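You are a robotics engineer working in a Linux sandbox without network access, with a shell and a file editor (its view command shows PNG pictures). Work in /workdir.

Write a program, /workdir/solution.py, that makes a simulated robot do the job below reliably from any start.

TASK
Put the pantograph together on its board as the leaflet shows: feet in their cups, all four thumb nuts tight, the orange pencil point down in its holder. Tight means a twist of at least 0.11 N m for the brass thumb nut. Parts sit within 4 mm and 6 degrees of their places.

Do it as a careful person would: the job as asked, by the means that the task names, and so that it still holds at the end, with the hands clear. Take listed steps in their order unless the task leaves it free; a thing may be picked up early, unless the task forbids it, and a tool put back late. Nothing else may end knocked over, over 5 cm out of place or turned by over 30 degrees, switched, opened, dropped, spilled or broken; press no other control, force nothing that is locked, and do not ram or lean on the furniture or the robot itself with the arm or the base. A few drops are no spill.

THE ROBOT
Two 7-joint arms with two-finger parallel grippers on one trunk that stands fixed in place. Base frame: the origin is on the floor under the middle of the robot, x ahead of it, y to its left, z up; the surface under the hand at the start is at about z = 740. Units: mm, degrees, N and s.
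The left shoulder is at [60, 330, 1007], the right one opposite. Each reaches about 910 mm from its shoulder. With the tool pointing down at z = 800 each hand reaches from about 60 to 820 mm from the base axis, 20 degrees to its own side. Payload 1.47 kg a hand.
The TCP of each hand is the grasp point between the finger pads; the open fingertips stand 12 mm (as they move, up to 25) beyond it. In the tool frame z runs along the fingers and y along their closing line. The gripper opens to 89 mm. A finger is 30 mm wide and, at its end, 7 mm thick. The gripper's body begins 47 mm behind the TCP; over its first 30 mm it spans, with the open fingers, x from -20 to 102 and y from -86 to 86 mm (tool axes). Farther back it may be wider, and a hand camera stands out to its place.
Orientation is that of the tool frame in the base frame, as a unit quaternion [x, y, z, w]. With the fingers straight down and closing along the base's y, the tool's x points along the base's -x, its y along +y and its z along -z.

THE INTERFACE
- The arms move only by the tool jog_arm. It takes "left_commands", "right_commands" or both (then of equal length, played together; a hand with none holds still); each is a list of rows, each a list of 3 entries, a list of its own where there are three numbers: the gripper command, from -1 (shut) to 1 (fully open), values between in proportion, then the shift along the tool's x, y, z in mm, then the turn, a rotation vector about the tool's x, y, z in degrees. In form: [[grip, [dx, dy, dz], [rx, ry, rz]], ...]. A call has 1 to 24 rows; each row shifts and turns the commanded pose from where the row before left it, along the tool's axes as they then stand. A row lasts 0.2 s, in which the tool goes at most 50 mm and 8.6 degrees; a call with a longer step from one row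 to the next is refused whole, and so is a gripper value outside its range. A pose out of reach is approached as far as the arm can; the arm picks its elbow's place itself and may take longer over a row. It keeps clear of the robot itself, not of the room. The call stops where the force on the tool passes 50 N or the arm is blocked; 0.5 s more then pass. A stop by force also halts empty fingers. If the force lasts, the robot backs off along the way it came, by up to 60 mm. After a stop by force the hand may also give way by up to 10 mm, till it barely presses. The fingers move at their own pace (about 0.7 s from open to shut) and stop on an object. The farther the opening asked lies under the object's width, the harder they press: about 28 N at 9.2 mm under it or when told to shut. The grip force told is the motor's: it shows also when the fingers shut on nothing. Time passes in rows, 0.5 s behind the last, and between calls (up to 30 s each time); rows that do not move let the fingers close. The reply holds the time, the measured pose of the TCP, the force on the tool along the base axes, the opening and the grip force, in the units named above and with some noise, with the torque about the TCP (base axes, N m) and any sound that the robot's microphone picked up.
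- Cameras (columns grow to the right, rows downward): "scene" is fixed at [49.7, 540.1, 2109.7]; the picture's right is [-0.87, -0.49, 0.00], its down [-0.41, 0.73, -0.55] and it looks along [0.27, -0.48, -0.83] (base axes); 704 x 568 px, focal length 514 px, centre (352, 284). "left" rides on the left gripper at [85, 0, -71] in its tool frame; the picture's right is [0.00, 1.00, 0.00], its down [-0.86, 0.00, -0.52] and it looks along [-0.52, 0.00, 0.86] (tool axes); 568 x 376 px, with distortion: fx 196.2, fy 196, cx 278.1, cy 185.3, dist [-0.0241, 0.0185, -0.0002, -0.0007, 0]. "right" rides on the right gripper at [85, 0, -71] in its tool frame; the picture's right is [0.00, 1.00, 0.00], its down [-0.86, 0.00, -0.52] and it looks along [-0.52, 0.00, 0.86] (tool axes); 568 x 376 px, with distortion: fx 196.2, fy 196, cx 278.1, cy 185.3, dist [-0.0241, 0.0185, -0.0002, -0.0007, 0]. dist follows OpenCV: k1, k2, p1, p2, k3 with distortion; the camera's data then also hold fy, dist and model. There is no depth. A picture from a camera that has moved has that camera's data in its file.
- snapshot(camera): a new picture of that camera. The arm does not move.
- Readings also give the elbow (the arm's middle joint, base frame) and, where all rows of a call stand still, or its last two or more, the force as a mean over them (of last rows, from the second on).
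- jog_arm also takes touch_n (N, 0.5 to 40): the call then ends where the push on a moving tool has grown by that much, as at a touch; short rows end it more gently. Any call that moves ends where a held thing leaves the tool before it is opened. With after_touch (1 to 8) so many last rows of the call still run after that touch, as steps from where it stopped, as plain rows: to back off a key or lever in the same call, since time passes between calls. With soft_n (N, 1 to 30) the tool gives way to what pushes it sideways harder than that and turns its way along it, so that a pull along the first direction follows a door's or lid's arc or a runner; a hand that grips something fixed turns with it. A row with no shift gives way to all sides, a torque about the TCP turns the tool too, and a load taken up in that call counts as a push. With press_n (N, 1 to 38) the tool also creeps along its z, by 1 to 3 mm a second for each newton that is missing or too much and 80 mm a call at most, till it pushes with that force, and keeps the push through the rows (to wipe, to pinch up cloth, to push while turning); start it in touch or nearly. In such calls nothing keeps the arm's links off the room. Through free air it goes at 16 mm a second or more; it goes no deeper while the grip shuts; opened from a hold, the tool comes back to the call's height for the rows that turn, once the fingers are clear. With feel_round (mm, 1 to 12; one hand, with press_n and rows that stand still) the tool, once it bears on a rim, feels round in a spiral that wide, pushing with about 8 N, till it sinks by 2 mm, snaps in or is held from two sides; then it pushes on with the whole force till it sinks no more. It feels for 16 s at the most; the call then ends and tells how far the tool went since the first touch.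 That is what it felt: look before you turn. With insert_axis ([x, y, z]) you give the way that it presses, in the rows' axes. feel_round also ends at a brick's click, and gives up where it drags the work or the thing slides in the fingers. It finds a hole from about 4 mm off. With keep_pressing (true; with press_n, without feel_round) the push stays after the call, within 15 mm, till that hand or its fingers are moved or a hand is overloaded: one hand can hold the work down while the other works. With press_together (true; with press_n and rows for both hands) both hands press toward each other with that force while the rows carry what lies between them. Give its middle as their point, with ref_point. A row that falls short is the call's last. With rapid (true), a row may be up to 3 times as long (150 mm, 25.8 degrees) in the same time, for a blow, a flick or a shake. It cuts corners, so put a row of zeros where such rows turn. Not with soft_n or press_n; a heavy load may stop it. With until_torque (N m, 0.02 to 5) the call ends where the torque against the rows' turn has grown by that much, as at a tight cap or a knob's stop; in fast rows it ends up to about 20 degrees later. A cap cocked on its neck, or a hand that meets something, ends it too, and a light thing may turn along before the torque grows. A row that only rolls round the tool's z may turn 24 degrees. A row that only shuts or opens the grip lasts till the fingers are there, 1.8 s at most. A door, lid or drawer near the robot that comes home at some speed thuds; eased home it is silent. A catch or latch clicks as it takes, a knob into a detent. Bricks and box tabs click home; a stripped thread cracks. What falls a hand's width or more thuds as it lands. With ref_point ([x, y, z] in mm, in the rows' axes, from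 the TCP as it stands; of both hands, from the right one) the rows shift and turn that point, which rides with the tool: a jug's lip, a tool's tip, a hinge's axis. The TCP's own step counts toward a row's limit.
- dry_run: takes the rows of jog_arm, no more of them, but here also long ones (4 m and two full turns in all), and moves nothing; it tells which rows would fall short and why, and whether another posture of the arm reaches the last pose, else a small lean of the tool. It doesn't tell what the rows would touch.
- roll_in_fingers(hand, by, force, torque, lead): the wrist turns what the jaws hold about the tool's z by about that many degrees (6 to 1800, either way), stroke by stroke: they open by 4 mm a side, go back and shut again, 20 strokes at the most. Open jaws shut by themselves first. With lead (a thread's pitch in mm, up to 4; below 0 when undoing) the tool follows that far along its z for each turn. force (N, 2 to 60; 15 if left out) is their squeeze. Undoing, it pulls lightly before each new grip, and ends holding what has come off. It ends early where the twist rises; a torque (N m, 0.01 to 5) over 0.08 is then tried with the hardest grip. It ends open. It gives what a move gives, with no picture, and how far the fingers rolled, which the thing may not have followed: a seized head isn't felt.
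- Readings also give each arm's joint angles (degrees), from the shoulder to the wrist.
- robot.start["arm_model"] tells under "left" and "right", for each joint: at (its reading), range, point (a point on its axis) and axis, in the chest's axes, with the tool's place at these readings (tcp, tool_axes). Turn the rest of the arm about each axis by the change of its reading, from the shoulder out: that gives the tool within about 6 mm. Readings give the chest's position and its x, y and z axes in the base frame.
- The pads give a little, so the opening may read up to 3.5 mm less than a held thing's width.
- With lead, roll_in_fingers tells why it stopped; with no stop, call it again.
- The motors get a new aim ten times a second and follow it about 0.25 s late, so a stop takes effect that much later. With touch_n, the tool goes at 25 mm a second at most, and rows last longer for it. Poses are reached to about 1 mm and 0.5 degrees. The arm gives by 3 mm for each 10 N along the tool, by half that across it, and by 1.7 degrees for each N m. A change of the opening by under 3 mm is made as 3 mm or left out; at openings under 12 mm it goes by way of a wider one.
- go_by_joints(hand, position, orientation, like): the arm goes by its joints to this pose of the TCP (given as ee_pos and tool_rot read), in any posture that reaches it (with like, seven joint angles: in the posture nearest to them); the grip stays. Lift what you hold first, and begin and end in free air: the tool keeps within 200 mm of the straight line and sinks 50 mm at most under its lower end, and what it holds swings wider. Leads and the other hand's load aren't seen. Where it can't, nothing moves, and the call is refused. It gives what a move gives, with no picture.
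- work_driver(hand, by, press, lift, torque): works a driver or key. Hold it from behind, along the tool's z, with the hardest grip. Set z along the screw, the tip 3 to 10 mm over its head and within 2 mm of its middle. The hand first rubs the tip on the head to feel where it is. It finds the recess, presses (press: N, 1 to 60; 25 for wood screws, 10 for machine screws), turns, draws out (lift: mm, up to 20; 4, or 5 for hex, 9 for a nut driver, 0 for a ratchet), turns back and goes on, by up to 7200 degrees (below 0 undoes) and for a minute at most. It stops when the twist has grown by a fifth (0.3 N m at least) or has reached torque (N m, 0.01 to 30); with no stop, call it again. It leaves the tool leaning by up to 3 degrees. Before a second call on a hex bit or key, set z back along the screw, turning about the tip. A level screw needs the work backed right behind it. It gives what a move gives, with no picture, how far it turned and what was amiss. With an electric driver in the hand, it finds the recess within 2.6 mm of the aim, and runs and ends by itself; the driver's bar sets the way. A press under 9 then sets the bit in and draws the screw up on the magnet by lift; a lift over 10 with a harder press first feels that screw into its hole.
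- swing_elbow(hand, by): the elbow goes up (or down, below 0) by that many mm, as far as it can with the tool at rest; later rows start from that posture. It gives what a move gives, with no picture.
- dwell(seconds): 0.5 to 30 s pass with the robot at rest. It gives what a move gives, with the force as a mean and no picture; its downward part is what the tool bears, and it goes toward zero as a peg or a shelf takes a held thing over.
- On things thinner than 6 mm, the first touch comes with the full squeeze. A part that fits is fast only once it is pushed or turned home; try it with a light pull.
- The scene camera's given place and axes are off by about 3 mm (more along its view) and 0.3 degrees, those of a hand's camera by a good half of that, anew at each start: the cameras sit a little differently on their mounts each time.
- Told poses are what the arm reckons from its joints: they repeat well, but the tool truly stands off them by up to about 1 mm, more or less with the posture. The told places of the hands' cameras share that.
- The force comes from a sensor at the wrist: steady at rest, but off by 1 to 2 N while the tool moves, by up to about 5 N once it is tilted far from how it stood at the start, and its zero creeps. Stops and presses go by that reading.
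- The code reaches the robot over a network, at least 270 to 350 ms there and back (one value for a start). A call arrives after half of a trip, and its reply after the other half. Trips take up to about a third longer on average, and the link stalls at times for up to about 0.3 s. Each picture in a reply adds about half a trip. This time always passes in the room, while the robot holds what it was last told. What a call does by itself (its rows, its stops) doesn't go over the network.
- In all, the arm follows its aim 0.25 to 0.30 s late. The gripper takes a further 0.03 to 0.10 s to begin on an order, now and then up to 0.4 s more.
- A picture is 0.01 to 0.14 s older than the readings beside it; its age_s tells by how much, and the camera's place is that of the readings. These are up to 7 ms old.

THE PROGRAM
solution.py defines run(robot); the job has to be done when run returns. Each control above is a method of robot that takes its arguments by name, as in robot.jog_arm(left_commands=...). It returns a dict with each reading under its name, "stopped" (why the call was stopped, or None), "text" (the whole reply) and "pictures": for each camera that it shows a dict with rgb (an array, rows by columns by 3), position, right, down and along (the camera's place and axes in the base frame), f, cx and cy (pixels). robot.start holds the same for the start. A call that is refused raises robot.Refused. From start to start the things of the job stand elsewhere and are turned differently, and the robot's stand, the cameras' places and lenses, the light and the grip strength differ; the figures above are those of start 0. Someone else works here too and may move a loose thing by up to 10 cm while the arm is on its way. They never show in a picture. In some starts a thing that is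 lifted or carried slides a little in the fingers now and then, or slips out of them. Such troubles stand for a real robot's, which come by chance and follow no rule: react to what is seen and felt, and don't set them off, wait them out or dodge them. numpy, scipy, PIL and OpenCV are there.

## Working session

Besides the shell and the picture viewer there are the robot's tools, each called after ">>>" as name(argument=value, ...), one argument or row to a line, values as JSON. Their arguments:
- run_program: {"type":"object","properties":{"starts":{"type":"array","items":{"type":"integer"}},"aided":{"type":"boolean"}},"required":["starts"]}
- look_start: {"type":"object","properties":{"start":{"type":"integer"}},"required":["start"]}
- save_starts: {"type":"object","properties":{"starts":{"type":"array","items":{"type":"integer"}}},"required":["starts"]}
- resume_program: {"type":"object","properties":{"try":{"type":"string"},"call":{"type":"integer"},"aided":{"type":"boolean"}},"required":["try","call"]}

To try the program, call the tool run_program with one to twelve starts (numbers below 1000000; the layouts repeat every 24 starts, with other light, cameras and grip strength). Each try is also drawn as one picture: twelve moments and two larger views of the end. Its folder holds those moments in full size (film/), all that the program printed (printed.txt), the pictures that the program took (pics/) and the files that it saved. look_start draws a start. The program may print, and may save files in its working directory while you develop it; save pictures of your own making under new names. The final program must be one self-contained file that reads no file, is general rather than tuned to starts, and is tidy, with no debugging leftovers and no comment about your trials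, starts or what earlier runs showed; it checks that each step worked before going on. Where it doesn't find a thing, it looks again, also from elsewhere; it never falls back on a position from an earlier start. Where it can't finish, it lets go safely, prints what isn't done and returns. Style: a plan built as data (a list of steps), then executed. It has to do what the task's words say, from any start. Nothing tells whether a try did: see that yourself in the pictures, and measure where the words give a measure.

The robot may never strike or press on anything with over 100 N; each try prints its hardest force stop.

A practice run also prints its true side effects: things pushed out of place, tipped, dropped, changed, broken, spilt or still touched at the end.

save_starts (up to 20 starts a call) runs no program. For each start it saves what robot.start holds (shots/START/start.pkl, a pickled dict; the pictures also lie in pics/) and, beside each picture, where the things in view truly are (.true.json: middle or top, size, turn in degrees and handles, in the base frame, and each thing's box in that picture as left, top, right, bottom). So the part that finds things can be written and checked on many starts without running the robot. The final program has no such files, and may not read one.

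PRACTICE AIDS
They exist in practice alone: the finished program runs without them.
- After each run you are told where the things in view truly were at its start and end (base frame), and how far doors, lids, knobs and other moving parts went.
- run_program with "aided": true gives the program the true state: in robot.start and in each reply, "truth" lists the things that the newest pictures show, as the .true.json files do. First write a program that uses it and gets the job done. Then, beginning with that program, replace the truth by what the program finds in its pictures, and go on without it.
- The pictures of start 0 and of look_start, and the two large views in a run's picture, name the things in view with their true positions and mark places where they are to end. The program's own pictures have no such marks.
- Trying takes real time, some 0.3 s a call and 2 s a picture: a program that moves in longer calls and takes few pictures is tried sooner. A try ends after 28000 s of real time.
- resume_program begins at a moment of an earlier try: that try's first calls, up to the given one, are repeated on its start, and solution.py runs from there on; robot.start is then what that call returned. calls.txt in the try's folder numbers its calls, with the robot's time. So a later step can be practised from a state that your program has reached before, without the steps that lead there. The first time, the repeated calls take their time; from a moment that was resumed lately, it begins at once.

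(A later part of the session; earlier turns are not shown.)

>>> run_program(
  starts=[22,19,21,13,6,9,16,2,10,12],
)

```text
start 22: the program ran to its end; ended at 2569 s after 1203 calls; force stops 0; side effects: none; picture: runs/027_start22/film.png
truly, at the start (base frame, mm): pantograph board middle [674.0, 63.0, 760.0], turned -84.0 degrees; red pantograph bar middle [669.0, 402.0, 768.0], turned 8.0 degrees; green pantograph bar middle [678.0, 345.0, 768.0], turned -162.0 degrees; blue pantograph bar middle [665.0, -203.0, 770.0], turned 6.0 degrees; yellow pantograph bar middle [672.0, -263.0, 773.0], turned 6.0 degrees; jumbo pencil middle [669.0, 464.0, 801.0], turned -82.0 degrees; brass thumb nut middle [554.0, -342.0, 757.0], turned -161.0 degrees; brass thumb nut middle [652.0, -364.0, 752.0], turned -155.0 degrees; brass thumb nut middle [819.0, -245.0, 751.0], turned -136.0 degrees; brass thumb nut middle [764.0, -261.0, 757.0], turned 152.0 degrees; lower bar board middle [669.0, 402.0, 765.0], turned -82.0 degrees; upper bar board middle [672.0, -263.0, 755.0], turned -84.0 degrees
truly, at the end (base frame, mm): pantograph board middle [674.0, 64.0, 760.0], turned -84.0 degrees; red pantograph bar middle [684.0, 157.0, 771.0], turned -36.0 degrees; green pantograph bar middle [655.0, 42.0, 771.0], turned -36.0 degrees; blue pantograph bar middle [700.0, 10.0, 772.0], turned -132.0 degrees; yellow pantograph bar middle [648.0, 115.0, 775.0], turned 48.0 degrees; jumbo pencil middle [626.0, -72.0, 804.0], turned 112.0 degrees; brass thumb nut middle [611.0, 75.0, 786.0], turned -92.0 degrees; brass thumb nut middle [699.0, 10.0, 786.0], turned -17.0 degrees; brass thumb nut middle [684.0, 157.0, 786.0], turned 136.0 degrees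; brass thumb nut middle [773.0, 92.0, 786.0], turned 78.0 degrees; lower bar board middle [668.0, 402.0, 765.0], turned -82.0 degrees; upper bar board middle [672.0, -263.0, 755.0], turned -84.0 degrees

start 19: the program ran to its end; ended at 2946 s after 1523 calls; force stops 0; side effects: none; picture: runs/027_start19/film.png
truly, at the start (base frame, mm): pantograph board middle [686.0, -32.0, 760.0], turned 176.0 degrees; red pantograph bar middle [711.0, 353.0, 768.0], turned 5.0 degrees; green pantograph bar middle [689.0, 247.0, 764.0], turned 157.0 degrees; blue pantograph bar middle [685.0, -250.0, 770.0], turned 0.0 degrees; yellow pantograph bar middle [685.0, -310.0, 773.0], turned 0.0 degrees; jumbo pencil middle [715.0, 414.0, 801.0], turned -85.0 degrees; brass thumb nut middle [822.0, -424.0, 748.0], turned 75.0 degrees; brass thumb nut middle [724.0, -387.0, 757.0], turned 146.0 degrees; brass thumb nut middle [589.0, -339.0, 757.0], turned 88.0 degrees; brass thumb nut middle [535.0, -364.0, 752.0], turned 90.0 degrees; upper bar board middle [685.0, -310.0, 755.0], turned -90.0 degrees
truly, at the end (base frame, mm): pantograph board middle [685.0, -32.0, 760.0], turned 176.0 degrees; red pantograph bar middle [775.0, -59.0, 771.0], turned -137.0 degrees; green pantograph bar middle [668.0, -9.0, 771.0], turned -137.0 degrees; blue pantograph bar middle [628.0, -48.0, 772.0], turned 128.0 degrees; yellow pantograph bar middle [741.0, -15.0, 775.0], turned -53.0 degrees; jumbo pencil middle [562.0, 39.0, 804.0], turned -87.0 degrees; brass thumb nut middle [628.0, -47.0, 786.0], turned -27.0 degrees; brass thumb nut middle [775.0, -59.0, 786.0], turned -134.0 degrees; brass thumb nut middle [695.0, -135.0, 786.0], turned 75.0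 degrees; brass thumb nut middle [708.0, 28.0, 786.0], turned 129.0 degrees; lower bar board middle [711.0, 353.0, 765.0], turned -85.0 degrees; upper bar board middle [685.0, -310.0, 755.0], turned -90.0 degrees

start 21: the program ran to its end; ended at 2343 s after 1123 calls; force stops 0; side effects: none; picture: runs/027_start21/film.png
truly, at the start (base frame, mm): pantograph board middle [684.0, -100.0, 760.0], turned 0.0 degrees; red pantograph bar middle [693.0, 266.0, 768.0], turned -11.0 degrees; green pantograph bar middle [699.0, 188.0, 764.0], turned -162.0 degrees; blue pantograph bar middle [693.0, -290.0, 770.0], turned -3.0 degrees; yellow pantograph bar middle [690.0, -350.0, 773.0], turned -3.0 degrees; brass thumb nut middle [746.0, -465.0, 748.0], turned -59.0 degrees; brass thumb nut middle [632.0, -464.0, 748.0], turned -19.0 degrees; brass thumb nut middle [790.0, -354.0, 757.0], turned -158.0 degrees; brass thumb nut middle [604.0, -353.0, 757.0], turned 28.0 degrees
truly, at the end (base frame, mm): pantograph board middle [684.0, -101.0, 760.0], turned 0.0 degrees; red pantograph bar middle [592.0, -80.0, 771.0], turned 48.0 degrees; green pantograph bar middle [703.0, -122.0, 771.0], turned 48.0 degrees; blue pantograph bar middle [739.0, -81.0, 772.0], turned -49.0 degrees; yellow pantograph bar middle [629.0, -122.0, 775.0], turned -48.0 degrees; jumbo pencil middle [813.0, -164.0, 804.0], turned 150.0 degrees; brass thumb nut middle [666.0, -163.0, 786.0], turned -32.0 degrees; brass thumb nut middle [592.0, -80.0, 786.0], turned 95.0 degrees; upper bar board middle [690.0, -350.0, 755.0], turned -93.0 degrees; lower bar board middle [693.0, 266.0, 765.0], turned -101.0 degrees

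start 13: the program ran to its end; ended at 2446 s after 1199 calls; force stops 0; side effects: none; picture: runs/027_start13/film.png
truly, at the start (base frame, mm): pantograph board middle [695.0, -43.0, 760.0], turned -94.0 degrees; red pantograph bar middle [711.0, 321.0, 768.0], turned 14.0 degrees; green pantograph bar middle [725.0, 263.0, 768.0], turned 14.0 degrees; blue pantograph bar middle [682.0, -296.0, 770.0], turned 1.0 degrees; yellow pantograph bar middle [683.0, -356.0, 773.0], turned 1.0 degrees; jumbo pencil middle [706.0, 382.0, 801.0], turned -76.0 degrees; brass thumb nut middle [607.0, -445.0, 757.0], turned -25.0 degrees; brass thumb nut middle [778.0, -393.0, 757.0], turned -157.0 degrees; brass thumb nut middle [600.0, -394.0, 757.0], turned -54.0 degrees; brass thumb nut middle [834.0, -413.0, 752.0], turned -92.0 degrees; upper bar board middle [683.0, -356.0, 755.0], turned -89.0 degrees
truly, at the end (base frame, mm): pantograph board middle [695.0, -43.0, 760.0], turned -94.0 degrees; red pantograph bar middle [722.0, 46.0, 771.0], turned -46.0 degrees; green pantograph bar middle [673.0, -60.0, 771.0], turned -46.0 degrees; blue pantograph bar middle [710.0, -100.0, 772.0], turned -142.0 degrees; yellow pantograph bar middle [679.0, 13.0, 775.0], turned 38.0 degrees; jumbo pencil middle [623.0, -167.0, 804.0], turned 149.0 degrees; brass thumb nut middle [711.0, -100.0, 786.0], turned -129.0 degrees; brass thumb nut middle [722.0, 46.0, 786.0], turned 165.0 degrees; brass thumb nut middle [635.0, -21.0, 786.0], turned -108.0 degrees; brass thumb nut middle [798.0, -33.0, 786.0], turned 74.0 degrees; upper bar board middle [683.0, -356.0, 755.0], turned -89.0 degrees; lower bar board middle [711.0, 321.0, 765.0], turned -76.0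 degrees

start 6: the program ran to its end; ended at 1070 s after 549 calls; force stops 0; side effects: none; picture: runs/027_start6/film.png
truly, at the start (base frame, mm): pantograph board middle [702.0, 126.0, 760.0], turned -92.0 degrees; red pantograph bar middle [725.0, 449.0, 768.0], turned -2.0 degrees; green pantograph bar middle [723.0, 389.0, 768.0], turned -2.0 degrees; blue pantograph bar middle [683.0, -118.0, 752.0], turned -1.0 degrees; yellow pantograph bar middle [737.0, -225.0, 773.0], turned -3.0 degrees; jumbo pencil middle [736.0, 509.0, 801.0], turned -92.0 degrees; brass thumb nut middle [676.0, -197.0, 757.0], turned 63.0 degrees; brass thumb nut middle [687.0, -263.0, 757.0], turned -76.0 degrees; brass thumb nut middle [639.0, -299.0, 757.0], turned -13.0 degrees; brass thumb nut middle [843.0, -205.0, 757.0], turned -113.0 degrees
truly, at the end (base frame, mm): pantograph board middle [702.0, 126.0, 760.0], turned -92.0 degrees; red pantograph bar middle [726.0, 217.0, 771.0], turned -44.0 degrees; green pantograph bar middle [681.0, 108.0, 771.0], turned -44.0 degrees; blue pantograph bar middle [613.0, 84.0, 762.0], turned 90.0 degrees; yellow pantograph bar middle [737.0, -225.0, 773.0], turned -3.0 degrees; brass thumb nut middle [676.0, -197.0, 757.0], turned 63.0 degrees; brass thumb nut middle [687.0, -263.0, 757.0], turned -76.0 degrees; brass thumb nut middle [639.0, -299.0, 757.0], turned -13.0 degrees; brass thumb nut middle [843.0, -205.0, 757.0], turned -113.0 degrees; lower bar board middle [725.0, 449.0, 765.0], turned -92.0 degrees; upper bar board middle [737.0, -225.0, 755.0], turned -93.0 degrees
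3 the fingers did not close on the blue bar as they should

start 9: the program ran to its end; ended at 2571 s after 1223 calls; force stops 0; side effects: none; picture: runs/027_start9/film.png
truly, at the start (base frame, mm): pantograph board middle [684.0, 125.0, 760.0], turned -174.0 degrees; red pantograph bar middle [682.0, 406.0, 768.0], turned -14.0 degrees; green pantograph bar middle [668.0, 348.0, 768.0], turned -14.0 degrees; blue pantograph bar middle [556.0, -226.0, 754.0], turned 81.0 degrees; yellow pantograph bar middle [685.0, -245.0, 773.0], turned -9.0 degrees; jumbo pencil middle [706.0, 463.0, 801.0], turned -104.0 degrees; brass thumb nut middle [755.0, -241.0, 757.0], turned -150.0 degrees; brass thumb nut middle [606.0, -317.0, 757.0], turned -156.0 degrees; brass thumb nut middle [763.0, -319.0, 757.0], turned -84.0 degrees; brass thumb nut middle [810.0, -301.0, 757.0], turned -69.0 degrees; lower bar board middle [682.0, 406.0, 765.0], turned -104.0 degrees
truly, at the end (base frame, mm): pantograph board middle [684.0, 125.0, 760.0], turned -174.0 degrees; red pantograph bar middle [777.0, 114.0, 771.0], turned -126.0 degrees; green pantograph bar middle [662.0, 144.0, 771.0], turned -126.0 degrees; blue pantograph bar middle [630.0, 100.0, 772.0], turned 138.0 degrees; yellow pantograph bar middle [735.0, 151.0, 775.0], turned -42.0 degrees; jumbo pencil middle [549.0, 174.0, 804.0], turned -179.0 degrees; brass thumb nut middle [777.0, 114.0, 786.0], turned -134.0 degrees; brass thumb nut middle [630.0, 100.0, 786.0], turned 132.0 degrees; brass thumb nut middle [695.0, 189.0, 786.0], turned 29.0 degrees; brass thumb nut middle [711.0, 26.0, 786.0], turned -95.0 degrees; lower bar board middle [682.0, 406.0, 765.0], turned -104.0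 degrees; upper bar board middle [686.0, -245.0, 755.0], turned -100.0 degrees

start 16: the program ran to its end; ended at 3257 s after 1673 calls; force stops 0; side effects: none; picture: runs/027_start16/film.png
truly, at the start (base frame, mm): pantograph board middle [714.0, 118.0, 760.0], turned -94.0 degrees; red pantograph bar middle [694.0, 440.0, 768.0], turned 3.0 degrees; green pantograph bar middle [697.0, 380.0, 768.0], turned 3.0 degrees; blue pantograph bar middle [704.0, -137.0, 770.0], turned 12.0 degrees; yellow pantograph bar middle [735.0, -210.0, 773.0], turned 0.0 degrees; jumbo pencil middle [701.0, 501.0, 801.0], turned -87.0 degrees; brass thumb nut middle [706.0, -328.0, 748.0], turned -87.0 degrees; brass thumb nut middle [608.0, -223.0, 757.0], turned 71.0 degrees; brass thumb nut middle [661.0, -234.0, 757.0], turned 174.0 degrees; brass thumb nut middle [844.0, -329.0, 748.0], turned -83.0 degrees; upper bar board middle [735.0, -210.0, 755.0], turned -90.0 degrees
truly, at the end (base frame, mm): pantograph board middle [715.0, 118.0, 760.0], turned -94.0 degrees; red pantograph bar middle [741.0, 208.0, 771.0], turned -46.0 degrees; green pantograph bar middle [693.0, 101.0, 771.0], turned -46.0 degrees; blue pantograph bar middle [732.0, 61.0, 772.0], turned -142.0 degrees; yellow pantograph bar middle [698.0, 174.0, 775.0], turned 38.0 degrees; jumbo pencil middle [701.0, 501.0, 801.0], turned -87.0 degrees; brass thumb nut middle [741.0, 208.0, 786.0], turned -147.0 degrees; brass thumb nut middle [655.0, 140.0, 786.0], turned 35.0 degrees; brass thumb nut middle [672.0, -179.0, 759.0], turned 153.0 degrees; brass thumb nut middle [818.0, 129.0, 786.0], turned 14.0 degrees; lower bar board middle [694.0, 440.0, 765.0], turned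 -87.0 degrees; upper bar board middle [735.0, -210.0, 755.0], turned -90.0 degrees
11 no hand can get a useful grip on the thumb nut

start 2: the program ran to its end; ended at 2480 s after 1209 calls; force stops 0; side effects: none; picture: runs/027_start2/film.png
truly, at the start (base frame, mm): pantograph board middle [715.0, 45.0, 760.0], turned -95.0 degrees; red pantograph bar middle [683.0, 423.0, 768.0], turned -14.0 degrees; green pantograph bar middle [596.0, 367.0, 768.0], turned -33.0 degrees; blue pantograph bar middle [678.0, -209.0, 770.0], turned 1.0 degrees; yellow pantograph bar middle [679.0, -269.0, 773.0], turned 1.0 degrees; jumbo pencil middle [707.0, 480.0, 801.0], turned -104.0 degrees; brass thumb nut middle [699.0, -301.0, 757.0], turned -160.0 degrees; brass thumb nut middle [618.0, -338.0, 757.0], turned 15.0 degrees; brass thumb nut middle [546.0, -299.0, 757.0], turned -67.0 degrees; brass thumb nut middle [736.0, -347.0, 757.0], turned -165.0 degrees; upper bar board middle [679.0, -269.0, 755.0], turned -89.0 degrees
truly, at the end (base frame, mm): pantograph board middle [714.0, 45.0, 760.0], turned -95.0 degrees; red pantograph bar middle [742.0, 134.0, 771.0], turned -47.0 degrees; green pantograph bar middle [692.0, 28.0, 771.0], turned -48.0 degrees; blue pantograph bar middle [729.0, -13.0, 772.0], turned -143.0 degrees; yellow pantograph bar middle [698.0, 101.0, 775.0], turned 37.0 degrees; jumbo pencil middle [642.0, -80.0, 805.0], turned 135.0 degrees; brass thumb nut middle [742.0, 134.0, 786.0], turned 142.0 degrees; brass thumb nut middle [729.0, -13.0, 786.0], turned 44.0 degrees; brass thumb nut middle [655.0, 68.0, 786.0], turned 27.0 degrees; brass thumb nut middle [817.0, 53.0, 786.0], turned -63.0 degrees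; lower bar board middle [683.0, 423.0, 765.0], turned -104.0 degrees; upper bar board middle [679.0, -269.0, 755.0], turned -89.0 degrees

start 10: the program ran to its end; ended at 2471 s after 1213 calls; force stops 0; side effects: none; picture: runs/027_start10/film.png
truly, at the start (base frame, mm): pantograph board middle [712.0, 61.0, 760.0], turned -93.0 degrees; red pantograph bar middle [654.0, 419.0, 768.0], turned -9.0 degrees; green pantograph bar middle [570.0, 358.0, 764.0], turned 155.0 degrees; blue pantograph bar middle [685.0, -200.0, 770.0], turned 0.0 degrees; yellow pantograph bar middle [685.0, -260.0, 773.0], turned 0.0 degrees; jumbo pencil middle [696.0, 480.0, 801.0], turned -96.0 degrees; brass thumb nut middle [775.0, -320.0, 757.0], turned 153.0 degrees; brass thumb nut middle [594.0, -277.0, 757.0], turned 89.0 degrees; brass thumb nut middle [551.0, -244.0, 757.0], turned -162.0 degrees; brass thumb nut middle [667.0, -378.0, 748.0], turned 98.0 degrees
truly, at the end (base frame, mm): pantograph board middle [711.0, 61.0, 760.0], turned -93.0 degrees; red pantograph bar middle [737.0, 151.0, 771.0], turned -46.0 degrees; green pantograph bar middle [689.0, 43.0, 771.0], turned -45.0 degrees; blue pantograph bar middle [727.0, 4.0, 772.0], turned -141.0 degrees; yellow pantograph bar middle [693.0, 117.0, 775.0], turned 38.0 degrees; jumbo pencil middle [641.0, -65.0, 804.0], turned 115.0 degrees; brass thumb nut middle [814.0, 73.0, 786.0], turned -93.0 degrees; brass thumb nut middle [650.0, 83.0, 786.0], turned 137.0 degrees; brass thumb nut middle [737.0, 151.0, 786.0], turned -168.0 degrees; brass thumb nut middle [727.0, 4.0, 786.0], turned 157.0 degrees; lower bar board middle [680.0, 421.0, 765.0], turned -96.0 degrees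; upper bar board middle [685.0, -261.0, 755.0], turned -90.0 degrees

start 12: the program ran to its end; ended at 2643 s after 1344 calls; force stops 0; side effects: none; picture: runs/027_start12/film.png
truly, at the start (base frame, mm): pantograph board middle [685.0, 53.0, 760.0], turned -90.0 degrees; red pantograph bar middle [651.0, 359.0, 768.0], turned 4.0 degrees; green pantograph bar middle [660.0, 297.0, 768.0], turned 175.0 degrees; blue pantograph bar middle [685.0, -200.0, 770.0], turned 0.0 degrees; yellow pantograph bar middle [685.0, -260.0, 773.0], turned 0.0 degrees; jumbo pencil middle [655.0, 421.0, 801.0], turned -86.0 degrees; brass thumb nut middle [812.0, -384.0, 748.0], turned 154.0 degrees; brass thumb nut middle [554.0, -337.0, 757.0], turned 74.0 degrees; brass thumb nut middle [760.0, -289.0, 757.0], turned 72.0 degrees; brass thumb nut middle [806.0, -294.0, 757.0], turned 165.0 degrees; upper bar board middle [685.0, -260.0, 755.0], turned -90.0 degrees; lower bar board middle [651.0, 359.0, 765.0], turned -86.0 degrees
truly, at the end (base frame, mm): pantograph board middle [664.0, 71.0, 760.0], turned -90.0 degrees; red pantograph bar middle [650.0, 151.0, 771.0], turned -29.0 degrees; green pantograph bar middle [634.0, 36.0, 773.0], turned -29.0 degrees; blue pantograph bar middle [681.0, 8.0, 778.0], turned -126.0 degrees; yellow pantograph bar middle [618.0, 107.0, 776.0], turned 55.0 degrees; jumbo pencil middle [655.0, 421.0, 801.0], turned -86.0 degrees; brass thumb nut middle [584.0, 59.0, 790.0], turned 89.0 degrees; brass thumb nut middle [649.0, 151.0, 786.0], turned 153.0 degrees; brass thumb nut middle [746.0, 98.0, 790.0], turned 150.0 degrees; lower bar board middle [650.0, 360.0, 765.0], turned -86.0 degrees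; upper bar board middle [685.0, -260.0, 755.0], turned -90.0 degrees
10 the thumb nut is no longer where it was
```

```bash
cd /workdir && cp -r src src_027
for s in 22 19 21 13 6 9 16 2 10 12; do echo "== $s"; grep -E "RETRY|SOUND|JOINTS|STOP|Traceback" runs/027_start$s/log.txt | cut -c1-200 | head -24; done
```

```text
== 22
[243s c88 p23] STOP left stopped in row 14 (left hand): the force on the tool changed by as much as was asked; the commanded pose now lies on the row's line, as far along as the tool got
[247s c89 p23] STOP left stopped in row 2 (left hand): the force on the tool changed by as much as was asked; the commanded pose now lies on the row's line, as far along as the tool got
[353s c131 p33] STOP left stopped in row 8 (left hand): the force on the tool changed by as much as was asked; the commanded pose now lies on the row's line, as far along as the tool got
[461s c172 p40] STOP left stopped in row 6 (left hand): the force on the tool changed by as much as was asked; the commanded pose now lies on the row's line, as far along as the tool got
[464s c173 p40] STOP left stopped in row 2 (left hand): the force on the tool changed by as much as was asked; the commanded pose now lies on the row's line, as far along as the tool got
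[758s c277 p62] STOP right stopped in row 16 (right hand): the force on the tool changed by as much as was asked; the commanded pose now lies on the row's line, as far along as the tool got
[1080s c377 p79] STOP left stopped in row 7 (left hand): the force on the tool changed by as much as was asked; the commanded pose now lies on the row's line, as far along as the tool got
[1086s c378 p79] STOP left stopped in row 3 (left hand): the force on the tool changed by as much as was asked; the commanded pose now lies on the row's line, as far along as the tool got
[1114s c385 p79] STOP left stopped in row 6 (left hand): the force on the tool changed by as much as was asked; the commanded pose now lies on the row's line, as far along as the tool got
[1122s c386 p79] STOP left stopped in row 5 (left hand): the force on the tool changed by as much as was asked; the commanded pose now lies on the row's line, as far along as the tool got
[1127s c387 p79] STOP left stopped in row 2 (left hand): the force on the tool changed by as much as was asked; the commanded pose now lies on the row's line, as far along as the tool got
[1817s c478 p85] STOP left stopped in row 3 (left hand): the torque grew by the amount asked; the commanded pose is now the measured one
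[2042s c549 p95] STOP right stopped in row 8 (right hand): the force on the tool changed by as much as was asked; the commanded pose now lies on the row's line, as far along as the tool got
[2050s c550 p95] STOP right stopped in row 4 (right hand): the force on the tool changed by as much as was asked; the commanded pose now lies on the row's line, as far along as the tool got
[3007s c692 p101] STOP left stopped in row 15 (left hand): the torque grew by the amount asked; the commanded pose is now the measured one
[3189s c755 p111] STOP right stopped in row 8 (right hand): the force on the tool changed by as much as was asked; the commanded pose now lies on the row's line, as far along as the tool got
[3195s c756 p111] STOP right stopped in row 4 (right hand): the force on the tool changed by as much as was asked; the commanded pose now lies on the row's line, as far along as the tool got
[3221s c763 p111] STOP right stopped in row 7 (right hand): the force on the tool changed by as much as was asked; the commanded pose now lies on the row's line, as far along as the tool got
[3228s c764 p111] STOP right stopped in row 4 (right hand): the force on the tool changed by as much as was asked; the commanded pose now lies on the row's line, as far along as the tool got
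[3255s c771 p111] STOP right stopped in row 8 (right hand): the force on the tool changed by as much as was asked; the commanded pose now lies on the row's line, as far along as the tool got
[4020s c869 p117] STOP left stopped in row 5 (left hand): the torque grew by the amount asked; the commanded pose is now the measured one
[4320s c969 p133] STOP left stopped in row 7 (left hand): the force on the tool changed by as much as was asked; the commanded pose now lies on the row's line, as far along as the tool got
[4327s c970 p133] STOP left stopped in row 3 (left hand): the force on the tool changed by as much as was asked; the commanded pose now lies on the row's line, as far along as the tool got
[4351s c977 p133] STOP left stopped in row 6 (left hand): the force on the tool changed by as much as was asked; the commanded pose now lies on the row's line, as far along as the tool got
== 19
[221s c82 p22] STOP left stopped in row 8 (left hand): the force on the tool changed by as much as was asked; the commanded pose now lies on the row's line, as far along as the tool got
[330s c124 p29] STOP right stopped in row 4 (right hand): the force on the tool changed by as much as was asked; the commanded pose now lies on the row's line, as far along as the tool got
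[337s c125 p29] STOP right stopped in row 12 (right hand): the force on the tool changed by as much as was asked; the commanded pose now lies on the row's line, as far along as the tool got
[341s c126 p29] STOP right stopped in row 3 (right hand): the force on the tool changed by as much as was asked; the commanded pose now lies on the row's line, as far along as the tool got
[478s c180 p40] STOP left stopped in row 6 (left hand): the force on the tool changed by as much as was asked; the commanded pose now lies on the row's line, as far along as the tool got
[482s c181 p40] STOP left stopped in row 2 (left hand): the force on the tool changed by as much as was asked; the commanded pose now lies on the row's line, as far along as the tool got
[1026s c372 p79] STOP right stopped in row 8 (right hand): the force on the tool changed by as much as was asked; the commanded pose now lies on the row's line, as far along as the tool got
[1034s c373 p79] STOP right stopped in row 4 (right hand): the force on the tool changed by as much as was asked; the commanded pose now lies on the row's line, as far along as the tool got
[1948s c529 p85] STOP right stopped in row 7 (right hand): the torque grew by the amount asked; the commanded pose is now the measured one
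[2145s c591 p95] STOP right stopped in row 8 (right hand): the force on the tool changed by as much as was asked; the commanded pose now lies on the row's line, as far along as the tool got
[2153s c592 p95] STOP right stopped in row 3 (right hand): the force on the tool changed by as much as was asked; the commanded pose now lies on the row's line, as far along as the tool got
[2184s c599 p95] STOP right stopped in row 7 (right hand): the force on the tool changed by as much as was asked; the commanded pose now lies on the row's line, as far along as the tool got
[2193s c600 p95] STOP right stopped in row 4 (right hand): the force on the tool changed by as much as was asked; the commanded pose now lies on the row's line, as far along as the tool got
[2224s c607 p95] STOP right stopped in row 6 (right hand): the force on the tool changed by as much as was asked; the commanded pose now lies on the row's line, as far along as the tool got
[2233s c608 p95] STOP right stopped in row 4 (right hand): the force on the tool changed by as much as was asked; the commanded pose now lies on the row's line, as far along as the tool got
[2994s c710 p101] STOP right stopped in row 4 (right hand): the torque grew by the amount asked; the commanded pose is now the measured one
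[3202s c773 p110] STOP right stopped in row 8 (right hand): the force on the tool changed by as much as was asked; the commanded pose now lies on the row's line, as far along as the tool got
[3331s c816 p117] STOP left stopped in row 8 (left hand): the force on the tool changed by as much as was asked; the commanded pose now lies on the row's line, as far along as the tool got
[3339s c817 p117] STOP left stopped in row 4 (left hand): the force on the tool changed by as much as was asked; the commanded pose now lies on the row's line, as far along as the tool got
[4270s c953 p123] STOP left stopped in row 11 (left hand): the torque grew by the amount asked; the commanded pose is now the measured one
[4386s c999 p130] STOP right stopped in row 4 (right hand): the held thing left the tool; the commanded pose is now the measured one
[4386s c999 p130] RETRY set a nut on the green bar's foot stud the thumb nut did not come up: stopped in row 4 (right hand): the held thing left the tool; the commanded pose is now the measured one
[4500s c1049 p141] STOP right stopped in row 14 (right hand): the held thing left the tool; the commanded pose is now the measured one
[4500s c1049 p141] RETRY set a nut on the green bar's foot stud the right hand did not get to [605. -36. 837.]: stopped in row 14 (right hand): the held thing left the tool; the commanded pose is now 
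== 21
[230s c91 p23] STOP left stopped in row 12 (left hand): the force on the tool changed by as much as was asked; the commanded pose now lies on the row's line, as far along as the tool got
[234s c92 p23] STOP left stopped in row 4 (left hand): the force on the tool changed by as much as was asked; the commanded pose now lies on the row's line, as far along as the tool got
[239s c93 p23] STOP left stopped in row 2 (left hand): the force on the tool changed by as much as was asked; the commanded pose now lies on the row's line, as far along as the tool got
[357s c140 p33] STOP left stopped in row 8 (left hand): the force on the tool changed by as much as was asked; the commanded pose now lies on the row's line, as far along as the tool got
[422s c167 p37] RETRY set the green bar in its place the fingers did not close on the green bar as they should
[554s c221 p47] STOP right stopped in row 6 (right hand): the force on the tool changed by as much as was asked; the commanded pose now lies on the row's line, as far along as the tool got
[558s c222 p47] STOP right stopped in row 2 (right hand): the force on the tool changed by as much as was asked; the commanded pose now lies on the row's line, as far along as the tool got
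[693s c270 p58] STOP right stopped in row 16 (right hand): the force on the tool changed by as much as was asked; the commanded pose now lies on the row's line, as far along as the tool got
[998s c377 p80] STOP right stopped in row 8 (right hand): the force on the tool changed by as much as was asked; the commanded pose now lies on the row's line, as far along as the tool got
[1005s c378 p80] STOP right stopped in row 3 (right hand): the force on the tool changed by as much as was asked; the commanded pose now lies on the row's line, as far along as the tool got
[1034s c385 p80] STOP right stopped in row 7 (right hand): the force on the tool changed by as much as was asked; the commanded pose now lies on the row's line, as far along as the tool got
[1041s c386 p80] STOP right stopped in row 5 (right hand): the force on the tool changed by as much as was asked; the commanded pose now lies on the row's line, as far along as the tool got
[1046s c387 p80] STOP right stopped in row 3 (right hand): the force on the tool changed by as much as was asked; the commanded pose now lies on the row's line, as far along as the tool got
[1691s c483 p86] STOP right stopped in row 3 (right hand): the torque grew by the amount asked; the commanded pose is now the measured one
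[1875s c547 p96] STOP right stopped in row 9 (right hand): the force on the tool changed by as much as was asked; the commanded pose now lies on the row's line, as far along as the tool got
[1882s c548 p96] STOP right stopped in row 3 (right hand): the force on the tool changed by as much as was asked; the commanded pose now lies on the row's line, as far along as the tool got
[2653s c645 p102] STOP right stopped in row 3 (right hand): the torque grew by the amount asked; the commanded pose is now the measured one
[2820s c708 p112] STOP right stopped in row 8 (right hand): the force on the tool changed by as much as was asked; the commanded pose now lies on the row's line, as far along as the tool got
[2826s c709 p112] STOP right stopped in row 3 (right hand): the force on the tool changed by as much as was asked; the commanded pose now lies on the row's line, as far along as the tool got
[2852s c716 p112] STOP right stopped in row 6 (right hand): the force on the tool changed by as much as was asked; the commanded pose now lies on the row's line, as far along as the tool got
[2859s c717 p112] STOP right stopped in row 5 (right hand): the force on the tool changed by as much as was asked; the commanded pose now lies on the row's line, as far along as the tool got
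[3521s c808 p118] STOP right stopped in row 12 (right hand): the torque grew by the amount asked; the commanded pose is now the measured one
[3715s c868 p128] STOP right stopped in row 8 (right hand): the force on the tool changed by as much as was asked; the commanded pose now lies on the row's line, as far along as the tool got
[3724s c869 p128] STOP right stopped in row 4 (right hand): the force on the tool changed by as much as was asked; the commanded pose now lies on the row's line, as far along as the tool got
== 13
[245s c90 p23] STOP left stopped in row 6 (left hand): the force on the tool changed by as much as was asked; the commanded pose now lies on the row's line, as far along as the tool got
[249s c91 p23] STOP left stopped in row 5 (left hand): the force on the tool changed by as much as was asked; the commanded pose now lies on the row's line, as far along as the tool got
[253s c92 p23] STOP left stopped in row 6 (left hand): the force on the tool changed by as much as was asked; the commanded pose now lies on the row's line, as far along as the tool got
[256s c93 p23] STOP left stopped in row 3 (left hand): the force on the tool changed by as much as was asked; the commanded pose now lies on the row's line, as far along as the tool got
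[386s c146 p34] STOP left stopped in row 6 (left hand): the force on the tool changed by as much as was asked; the commanded pose now lies on the row's line, as far along as the tool got
[390s c147 p34] STOP left stopped in row 2 (left hand): the force on the tool changed by as much as was asked; the commanded pose now lies on the row's line, as far along as the tool got
[848s c309 p67] STOP right stopped in row 9 (right hand): the force on the tool changed by as much as was asked; the commanded pose now lies on the row's line, as far along as the tool got
[857s c310 p67] STOP right stopped in row 4 (right hand): the force on the tool changed by as much as was asked; the commanded pose now lies on the row's line, as far along as the tool got
[1660s c439 p73] STOP left stopped in row 9 (left hand): the torque grew by the amount asked; the commanded pose is now the measured one
[1969s c536 p88] STOP right stopped in row 8 (right hand): the force on the tool changed by as much as was asked; the commanded pose now lies on the row's line, as far along as the tool got
[2120s c584 p95] STOP right stopped in row 9 (right hand): the force on the tool changed by as much as was asked; the commanded pose now lies on the row's line, as far along as the tool got
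< truncated lines 89-139 >
...TOP left stopped in row 12 (left hand): the torque grew by the amount asked; the commanded pose is now the measured one
[4398s c1044 p149] STOP right stopped in row 8 (right hand): the force on the tool changed by as much as was asked; the commanded pose now lies on the row's line, as far along as the tool got
[4405s c1045 p149] STOP right stopped in row 4 (right hand): the force on the tool changed by as much as was asked; the commanded pose now lies on the row's line, as far along as the tool got
== 16
[203s c80 p22] STOP left stopped in row 4 (left hand): the held thing left the tool; the commanded pose is now the measured one
[203s c80 p22] RETRY set the red bar in its place the left hand did not get to [693. 215. 827.]: stopped in row 4 (left hand): the held thing left the tool; the commanded pose is now the measured one
[337s c130 p32] STOP left stopped in row 14 (left hand): the force on the tool changed by as much as was asked; the commanded pose now lies on the row's line, as far along as the tool got
[340s c131 p32] STOP left stopped in row 2 (left hand): the force on the tool changed by as much as was asked; the commanded pose now lies on the row's line, as far along as the tool got
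[470s c182 p43] STOP left stopped in row 5 (left hand): the force on the tool changed by as much as was asked; the commanded pose now lies on the row's line, as far along as the tool got
[474s c183 p43] STOP left stopped in row 2 (left hand): the force on the tool changed by as much as was asked; the commanded pose now lies on the row's line, as far along as the tool got
[869s c321 p71] STOP right stopped in row 16 (right hand): the force on the tool changed by as much as was asked; the commanded pose now lies on the row's line, as far along as the tool got
[1023s c372 p80] STOP left stopped in row 6 (left hand): the held thing left the tool; the commanded pose is now the measured one
[1023s c372 p80] RETRY set a nut on the red bar's middle stud the left hand did not get to [713. 212. 838.]: stopped in row 6 (left hand): the held thing left the tool; the commanded pose is now the m
[1126s c416 p92] RETRY set a nut on the red bar's middle stud no hand can get a useful grip on the thumb nut
[1256s c479 p109] RETRY set a nut on the red bar's middle stud no hand can get a useful grip on the thumb nut
[1401s c529 p121] STOP right stopped in row 8 (right hand): the force on the tool changed by as much as was asked; the commanded pose now lies on the row's line, as far along as the tool got
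[1527s c566 p128] STOP left stopped in row 9 (left hand): the force on the tool changed by as much as was asked; the commanded pose now lies on the row's line, as far along as the tool got
[1534s c567 p128] STOP left stopped in row 3 (left hand): the force on the tool changed by as much as was asked; the commanded pose now lies on the row's line, as far along as the tool got
[1562s c574 p128] STOP left stopped in row 8 (left hand): the force on the tool changed by as much as was asked; the commanded pose now lies on the row's line, as far along as the tool got
[1567s c575 p128] STOP left stopped in row 2 (left hand): the force on the tool changed by as much as was asked; the commanded pose now lies on the row's line, as far along as the tool got
[2228s c665 p134] STOP left stopped in row 12 (left hand): the torque grew by the amount asked; the commanded pose is now the measured one
[2330s c701 p140] RETRY set a nut on the red bar's end stud no hand can get a useful grip on the thumb nut
[2415s c731 p149] RETRY set a nut on the red bar's end stud no hand can get a useful grip on the thumb nut
[2629s c815 p169] STOP right stopped in row 8 (right hand): the force on the tool changed by as much as was asked; the commanded pose now lies on the row's line, as far along as the tool got
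[2762s c860 p176] STOP left stopped in row 9 (left hand): the force on the tool changed by as much as was asked; the commanded pose now lies on the row's line, as far along as the tool got
[2769s c861 p176] STOP left stopped in row 4 (left hand): the force on the tool changed by as much as was asked; the commanded pose now lies on the row's line, as far along as the tool got
[3891s c1019 p182] STOP left stopped in row 4 (left hand): the torque grew by the amount asked; the commanded pose is now the measured one
[4035s c1061 p188] RETRY set a nut on the green bar's tracer stud no hand can get a useful grip on the thumb nut
== 2
[244s c88 p23] STOP left stopped in row 14 (left hand): the force on the tool changed by as much as was asked; the commanded pose now lies on the row's line, as far along as the tool got
[248s c89 p23] STOP left stopped in row 2 (left hand): the force on the tool changed by as much as was asked; the commanded pose now lies on the row's line, as far along as the tool got
[379s c142 p34] STOP left stopped in row 6 (left hand): the force on the tool changed by as much as was asked; the commanded pose now lies on the row's line, as far along as the tool got
[382s c143 p34] STOP left stopped in row 3 (left hand): the force on the tool changed by as much as was asked; the commanded pose now lies on the row's line, as far along as the tool got
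[499s c189 p44] STOP right stopped in row 8 (right hand): the force on the tool changed by as much as was asked; the commanded pose now lies on the row's line, as far along as the tool got
[957s c347 p73] STOP right stopped in row 8 (right hand): the force on the tool changed by as much as was asked; the commanded pose now lies on the row's line, as far along as the tool got
[966s c348 p73] STOP right stopped in row 4 (right hand): the force on the tool changed by as much as was asked; the commanded pose now lies on the row's line, as far along as the tool got
[1431s c438 p79] STOP left stopped in row 6 (left hand): the torque grew by the amount asked; the commanded pose is now the measured one
[1795s c487 p79] STOP left stopped in row 14 (left hand): the torque grew by the amount asked; the commanded pose is now the measured one
[2008s c559 p89] STOP right stopped in row 9 (right hand): the force on the tool changed by as much as was asked; the commanded pose now lies on the row's line, as far along as the tool got
[2016s c560 p89] STOP right stopped in row 4 (right hand): the force on the tool changed by as much as was asked; the commanded pose now lies on the row's line, as far along as the tool got
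[3231s c746 p95] STOP left stopped in row 16 (left hand): the torque grew by the amount asked; the commanded pose is now the measured one
[3405s c809 p105] STOP right stopped in row 9 (right hand): the force on the tool changed by as much as was asked; the commanded pose now lies on the row's line, as far along as the tool got
[3413s c810 p105] STOP right stopped in row 3 (right hand): the force on the tool changed by as much as was asked; the commanded pose now lies on the row's line, as far along as the tool got
[4190s c912 p111] STOP left stopped in row 3 (left hand): the torque grew by the amount asked; the commanded pose is now the measured one
[4391s c981 p121] STOP right stopped in row 9 (right hand): the force on the tool changed by as much as was asked; the commanded pose now lies on the row's line, as far along as the tool got
[4399s c982 p121] STOP right stopped in row 4 (right hand): the force on the tool changed by as much as was asked; the commanded pose now lies on the row's line, as far along as the tool got
[4429s c989 p121] STOP right stopped in row 8 (right hand): the force on the tool changed by as much as was asked; the commanded pose now lies on the row's line, as far along as the tool got
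[5466s c1126 p127] STOP right stopped in row 16 (right hand): the torque grew by the amount asked; the commanded pose is now the measured one
== 10
[239s c87 p23] STOP left stopped in row 14 (left hand): the force on the tool changed by as much as was asked; the commanded pose now lies on the row's line, as far along as the tool got
[243s c88 p23] STOP left stopped in row 2 (left hand): the force on the tool changed by as much as was asked; the commanded pose now lies on the row's line, as far along as the tool got
[385s c142 p34] STOP left stopped in row 6 (left hand): the force on the tool changed by as much as was asked; the commanded pose now lies on the row's line, as far along as the tool got
[388s c143 p34] STOP left stopped in row 3 (left hand): the force on the tool changed by as much as was asked; the commanded pose now lies on the row's line, as far along as the tool got
[512s c190 p44] STOP right stopped in row 8 (right hand): the force on the tool changed by as much as was asked; the commanded pose now lies on the row's line, as far along as the tool got
[1019s c362 p76] STOP left stopped in row 8 (left hand): the force on the tool changed by as much as was asked; the commanded pose now lies on the row's line, as far along as the tool got
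[1026s c363 p76] STOP left stopped in row 3 (left hand): the force on the tool changed by as much as was asked; the commanded pose now lies on the row's line, as far along as the tool got
[1695s c467 p82] STOP left stopped in row 3 (left hand): the torque grew by the amount asked; the commanded pose is now the measured one
[1987s c563 p98] STOP left stopped in row 9 (left hand): the force on the tool changed by as much as was asked; the commanded pose now lies on the row's line, as far along as the tool got
[1995s c564 p98] STOP left stopped in row 4 (left hand): the force on the tool changed by as much as was asked; the commanded pose now lies on the row's line, as far along as the tool got
[3182s c765 p104] STOP left stopped in row 2 (left hand): the torque grew by the amount asked; the commanded pose is now the measured one
[3356s c829 p114] STOP right stopped in row 8 (right hand): the force on the tool changed by as much as was asked; the commanded pose now lies on the row's line, as far along as the tool got
[3364s c830 p114] STOP right stopped in row 4 (right hand): the force on the tool changed by as much as was asked; the commanded pose now lies on the row's line, as far along as the tool got
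[4087s c927 p120] STOP left stopped in row 12 (left hand): the torque grew by the amount asked; the commanded pose is now the measured one
[4276s c995 p130] STOP right stopped in row 8 (right hand): the force on the tool changed by as much as was asked; the commanded pose now lies on the row's line, as far along as the tool got
[4283s c996 p130] STOP right stopped in row 4 (right hand): the force on the tool changed by as much as was asked; the commanded pose now lies on the row's line, as far along as the tool got
[5254s c1137 p136] STOP left stopped in row 17 (left hand): the torque grew by the amount asked; the commanded pose is now the measured one
== 12
[231s c85 p23] STOP left stopped in row 6 (left hand): the force on the tool changed by as much as was asked; the commanded pose now lies on the row's line, as far along as the tool got
[237s c86 p23] STOP left stopped in row 10 (left hand): the force on the tool changed by as much as was asked; the commanded pose now lies on the row's line, as far along as the tool got
[242s c87 p23] STOP left stopped in row 2 (left hand): the force on the tool changed by as much as was asked; the commanded pose now lies on the row's line, as far along as the tool got
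[377s c140 p34] STOP left stopped in row 6 (left hand): the force on the tool changed by as much as was asked; the commanded pose now lies on the row's line, as far along as the tool got
[381s c141 p34] STOP left stopped in row 2 (left hand): the force on the tool changed by as much as was asked; the commanded pose now lies on the row's line, as far along as the tool got
[604s c226 p51] STOP right stopped in row 16 (right hand): the force on the tool changed by as much as was asked; the commanded pose now lies on the row's line, as far along as the tool got
[750s c279 p62] STOP right stopped in row 16 (right hand): the force on the tool changed by as much as was asked; the commanded pose now lies on the row's line, as far along as the tool got
[944s c341 p73] STOP right stopped in row 8 (right hand): the force on the tool changed by as much as was asked; the commanded pose now lies on the row's line, as far along as the tool got
[954s c342 p73] STOP right stopped in row 4 (right hand): the force on the tool changed by as much as was asked; the commanded pose now lies on the row's line, as far along as the tool got
[1607s c437 p79] STOP left stopped in row 12 (left hand): the torque grew by the amount asked; the commanded pose is now the measured one
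[1792s c503 p89] STOP right stopped in row 7 (right hand): the force on the tool changed by as much as was asked; the commanded pose now lies on the row's line, as far along as the tool got
[1799s c504 p89] STOP right stopped in row 4 (right hand): the force on the tool changed by as much as was asked; the commanded pose now lies on the row's line, as far along as the tool got
[1806s c505 p89] STOP right stopped in row 4 (right hand): the force on the tool changed by as much as was asked; the commanded pose now lies on the row's line, as far along as the tool got
[1834s c512 p89] STOP right stopped in row 8 (right hand): the force on the tool changed by as much as was asked; the commanded pose now lies on the row's line, as far along as the tool got
[1964s c554 p95] STOP left stopped in row 3 (left hand): the held thing left the tool; the commanded pose is now the measured one
[2107s c579 p95] STOP left stopped in row 9 (left hand): the torque grew by the amount asked; the commanded pose is now the measured one
[2359s c618 p95] STOP left stopped in row 10 (left hand): the torque grew by the amount asked; the commanded pose is now the measured one
[2612s c657 p95] STOP left stopped in row 10 (left hand): the torque grew by the amount asked; the commanded pose is now the measured one
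[2823s c687 p95] STOP left stopped in row 16 (left hand): the torque grew by the amount asked; the commanded pose is now the measured one
[2996s c713 p95] STOP left stopped in row 11 (left hand): the torque grew by the amount asked; the commanded pose is now the measured one
[3073s c730 p95] STOP left stopped in row 12 (left hand): the torque grew by the amount asked; the commanded pose is now the measured one
[3270s c797 p105] STOP right stopped in row 9 (right hand): the force on the tool changed by as much as was asked; the commanded pose now lies on the row's line, as far along as the tool got
[3274s c798 p105] STOP right stopped in row 3 (right hand): the force on the tool changed by as much as was asked; the commanded pose now lies on the row's line, as far along as the tool got
[3300s c805 p105] STOP right stopped in row 5 (right hand): the force on the tool changed by as much as was asked; the commanded pose now lies on the row's line, as far along as the tool got
```

```bash
cd /workdir && for s in 22 19 21 13 9 16 2 10 12; do echo "== $s"; grep -E "feel|insert|tight " runs/027_start$s/log.txt | grep -v STEP | sed -E 's/^\[[0-9]+s c([0-9]+) p[0-9]+\]/c\1/' | awk '{ if ($2=="feel") printf "\n%s feel %s (%s %s %s)", $1,$3,$(NF-2),$(NF-1),$NF; else if ($2=="tight") printf " T%s/%s",$3,$4; else { match($0,/\] -?[0-9.]+ \[/); printf " i%s", substr($0,RSTART+2,RLENGTH-4)} }'; echo; done
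```

```text
== 22

c378 feel 0.06 (0.58 -0.8 ]) i-0.20 T0.23/-93.59
c550 feel -0.28 ([-0.11 -0.03 -0.99]) i0.00 T0.19/-83.10
c756 feel 0.18 ([-0.57 -0. -0.82]) i4.40 i-0.30 T0.15/-122.56
c970 feel 0.08 ([-0.49 0.27 -0.83]) i5.00 i0.20 T0.14/-161.16 T0.25/-192.16 i-0.58
== 19

c373 feel 0.62 ([-0.35 -0.09 -0.93]) i-0.10 T0.23/336.92
c592 feel 0.59 ([-0.15 0.56 -0.82]) i5.10 i5.90 i-0.20 T0.20/361.55
c817 feel 0.41 (0.3 -0.8 ]) i-0.10 T0.21/-187.26
c1332 feel 0.01 ([-0.14 0.54 -0.83]) i6.20 i-0.40 T0.24/591.89 i-0.03
== 21

c378 feel 0.81 ([-0.49 -0. -0.87]) i0.20 T0.21/20.02
c548 feel -0.24 ([-0.37 -0. -0.93]) i0.00 T0.23/79.89
c709 feel 0.28 ([-0.15 0.56 -0.81]) i0.00 T0.23/13.97
c869 feel -0.41 ([-0.37 -0. -0.93]) i0.20 T0.21/-32.96 i-1.37
== 13

c310 feel -0.06 ([-0.35 -0.09 -0.93]) i0.00 T0.19/-102.91
c585 feel -0.72 ([-0.29 -0.08 -0.95]) i-0.10 T0.17/65.83
c836 feel 0.37 ([-0.48 -0. -0.88]) i6.10 i0.50 T0.18/70.96
c1006 feel 0.48 ([-0.5 -0. -0.87]) i5.90 i-0.50 T0.24/-13.76 i-0.39
== 9

c470 feel -0.55 ([-0.36 -0. -0.93]) i0.20 T0.21/-67.01
c683 feel -0.07 ([-0.37 -0. -0.93]) i0.20 T0.19/126.38
c880 feel 0.43 ([-0.06 -0.1 -0.99]) i0.00 T0.21/-139.93
c1045 feel 0.82 ([-0.51 -0.14 -0.85]) i-0.50 T0.22/-36.06 i-0.25
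== 16

c567 feel -0.10 ([-0.58 -0. -0.81]) i0.20 T0.23/-131.14
c861 feel 0.12 ([-0.33 0.08 -0.94]) i-0.20 T0.23/-23.58
c1186 feel -0.33 ([-0.09 0.32 -0.94]) i0.10 T0.16/-227.73
== 2

c348 feel -0.04 ([-0.11 -0.03 -0.99]) i-0.20 T0.02/818.50 T0.21/-23.87
c560 feel -0.61 (-0.01 -1. ]) i0.00 T0.21/-119.46
c810 feel -0.59 ([-0.49 -0.29 -0.82]) i0.00 T0.23/-63.71
c982 feel -0.70 ([-0.36 -0. -0.93]) i0.00 T0.28/-194.18 i1.18
== 10

c363 feel 0.25 ([-0.06 0.22 -0.97]) i-0.10 T0.17/114.07
c564 feel -0.35 ([-0.08 0.07 -0.99]) i-0.10 T0.23/-44.14
c830 feel -0.21 ([-0.36 -0. -0.93]) i-0.30 T0.24/-12.28
c996 feel -0.04 ([-0.35 0. -0.94]) i-0.30 T0.25/-181.74 i-0.23
== 12

c342 feel 0.54 ([-0.05 -0.09 -0.99]) i-0.20 T0.21/146.32
c505 feel -0.18 ([-0.08 -0.08 -0.99]) i0.90 T0.03/2148.63 T0.02/1871.99 T0.02/1299.88 T0.06/726.16 T0.03/356.81 T0.02/98.91 T0.18/33.43
c798 feel -0.80 ([-0.55 -0. -0.83]) i7.10 i7.20 i7.20 i2.50
```

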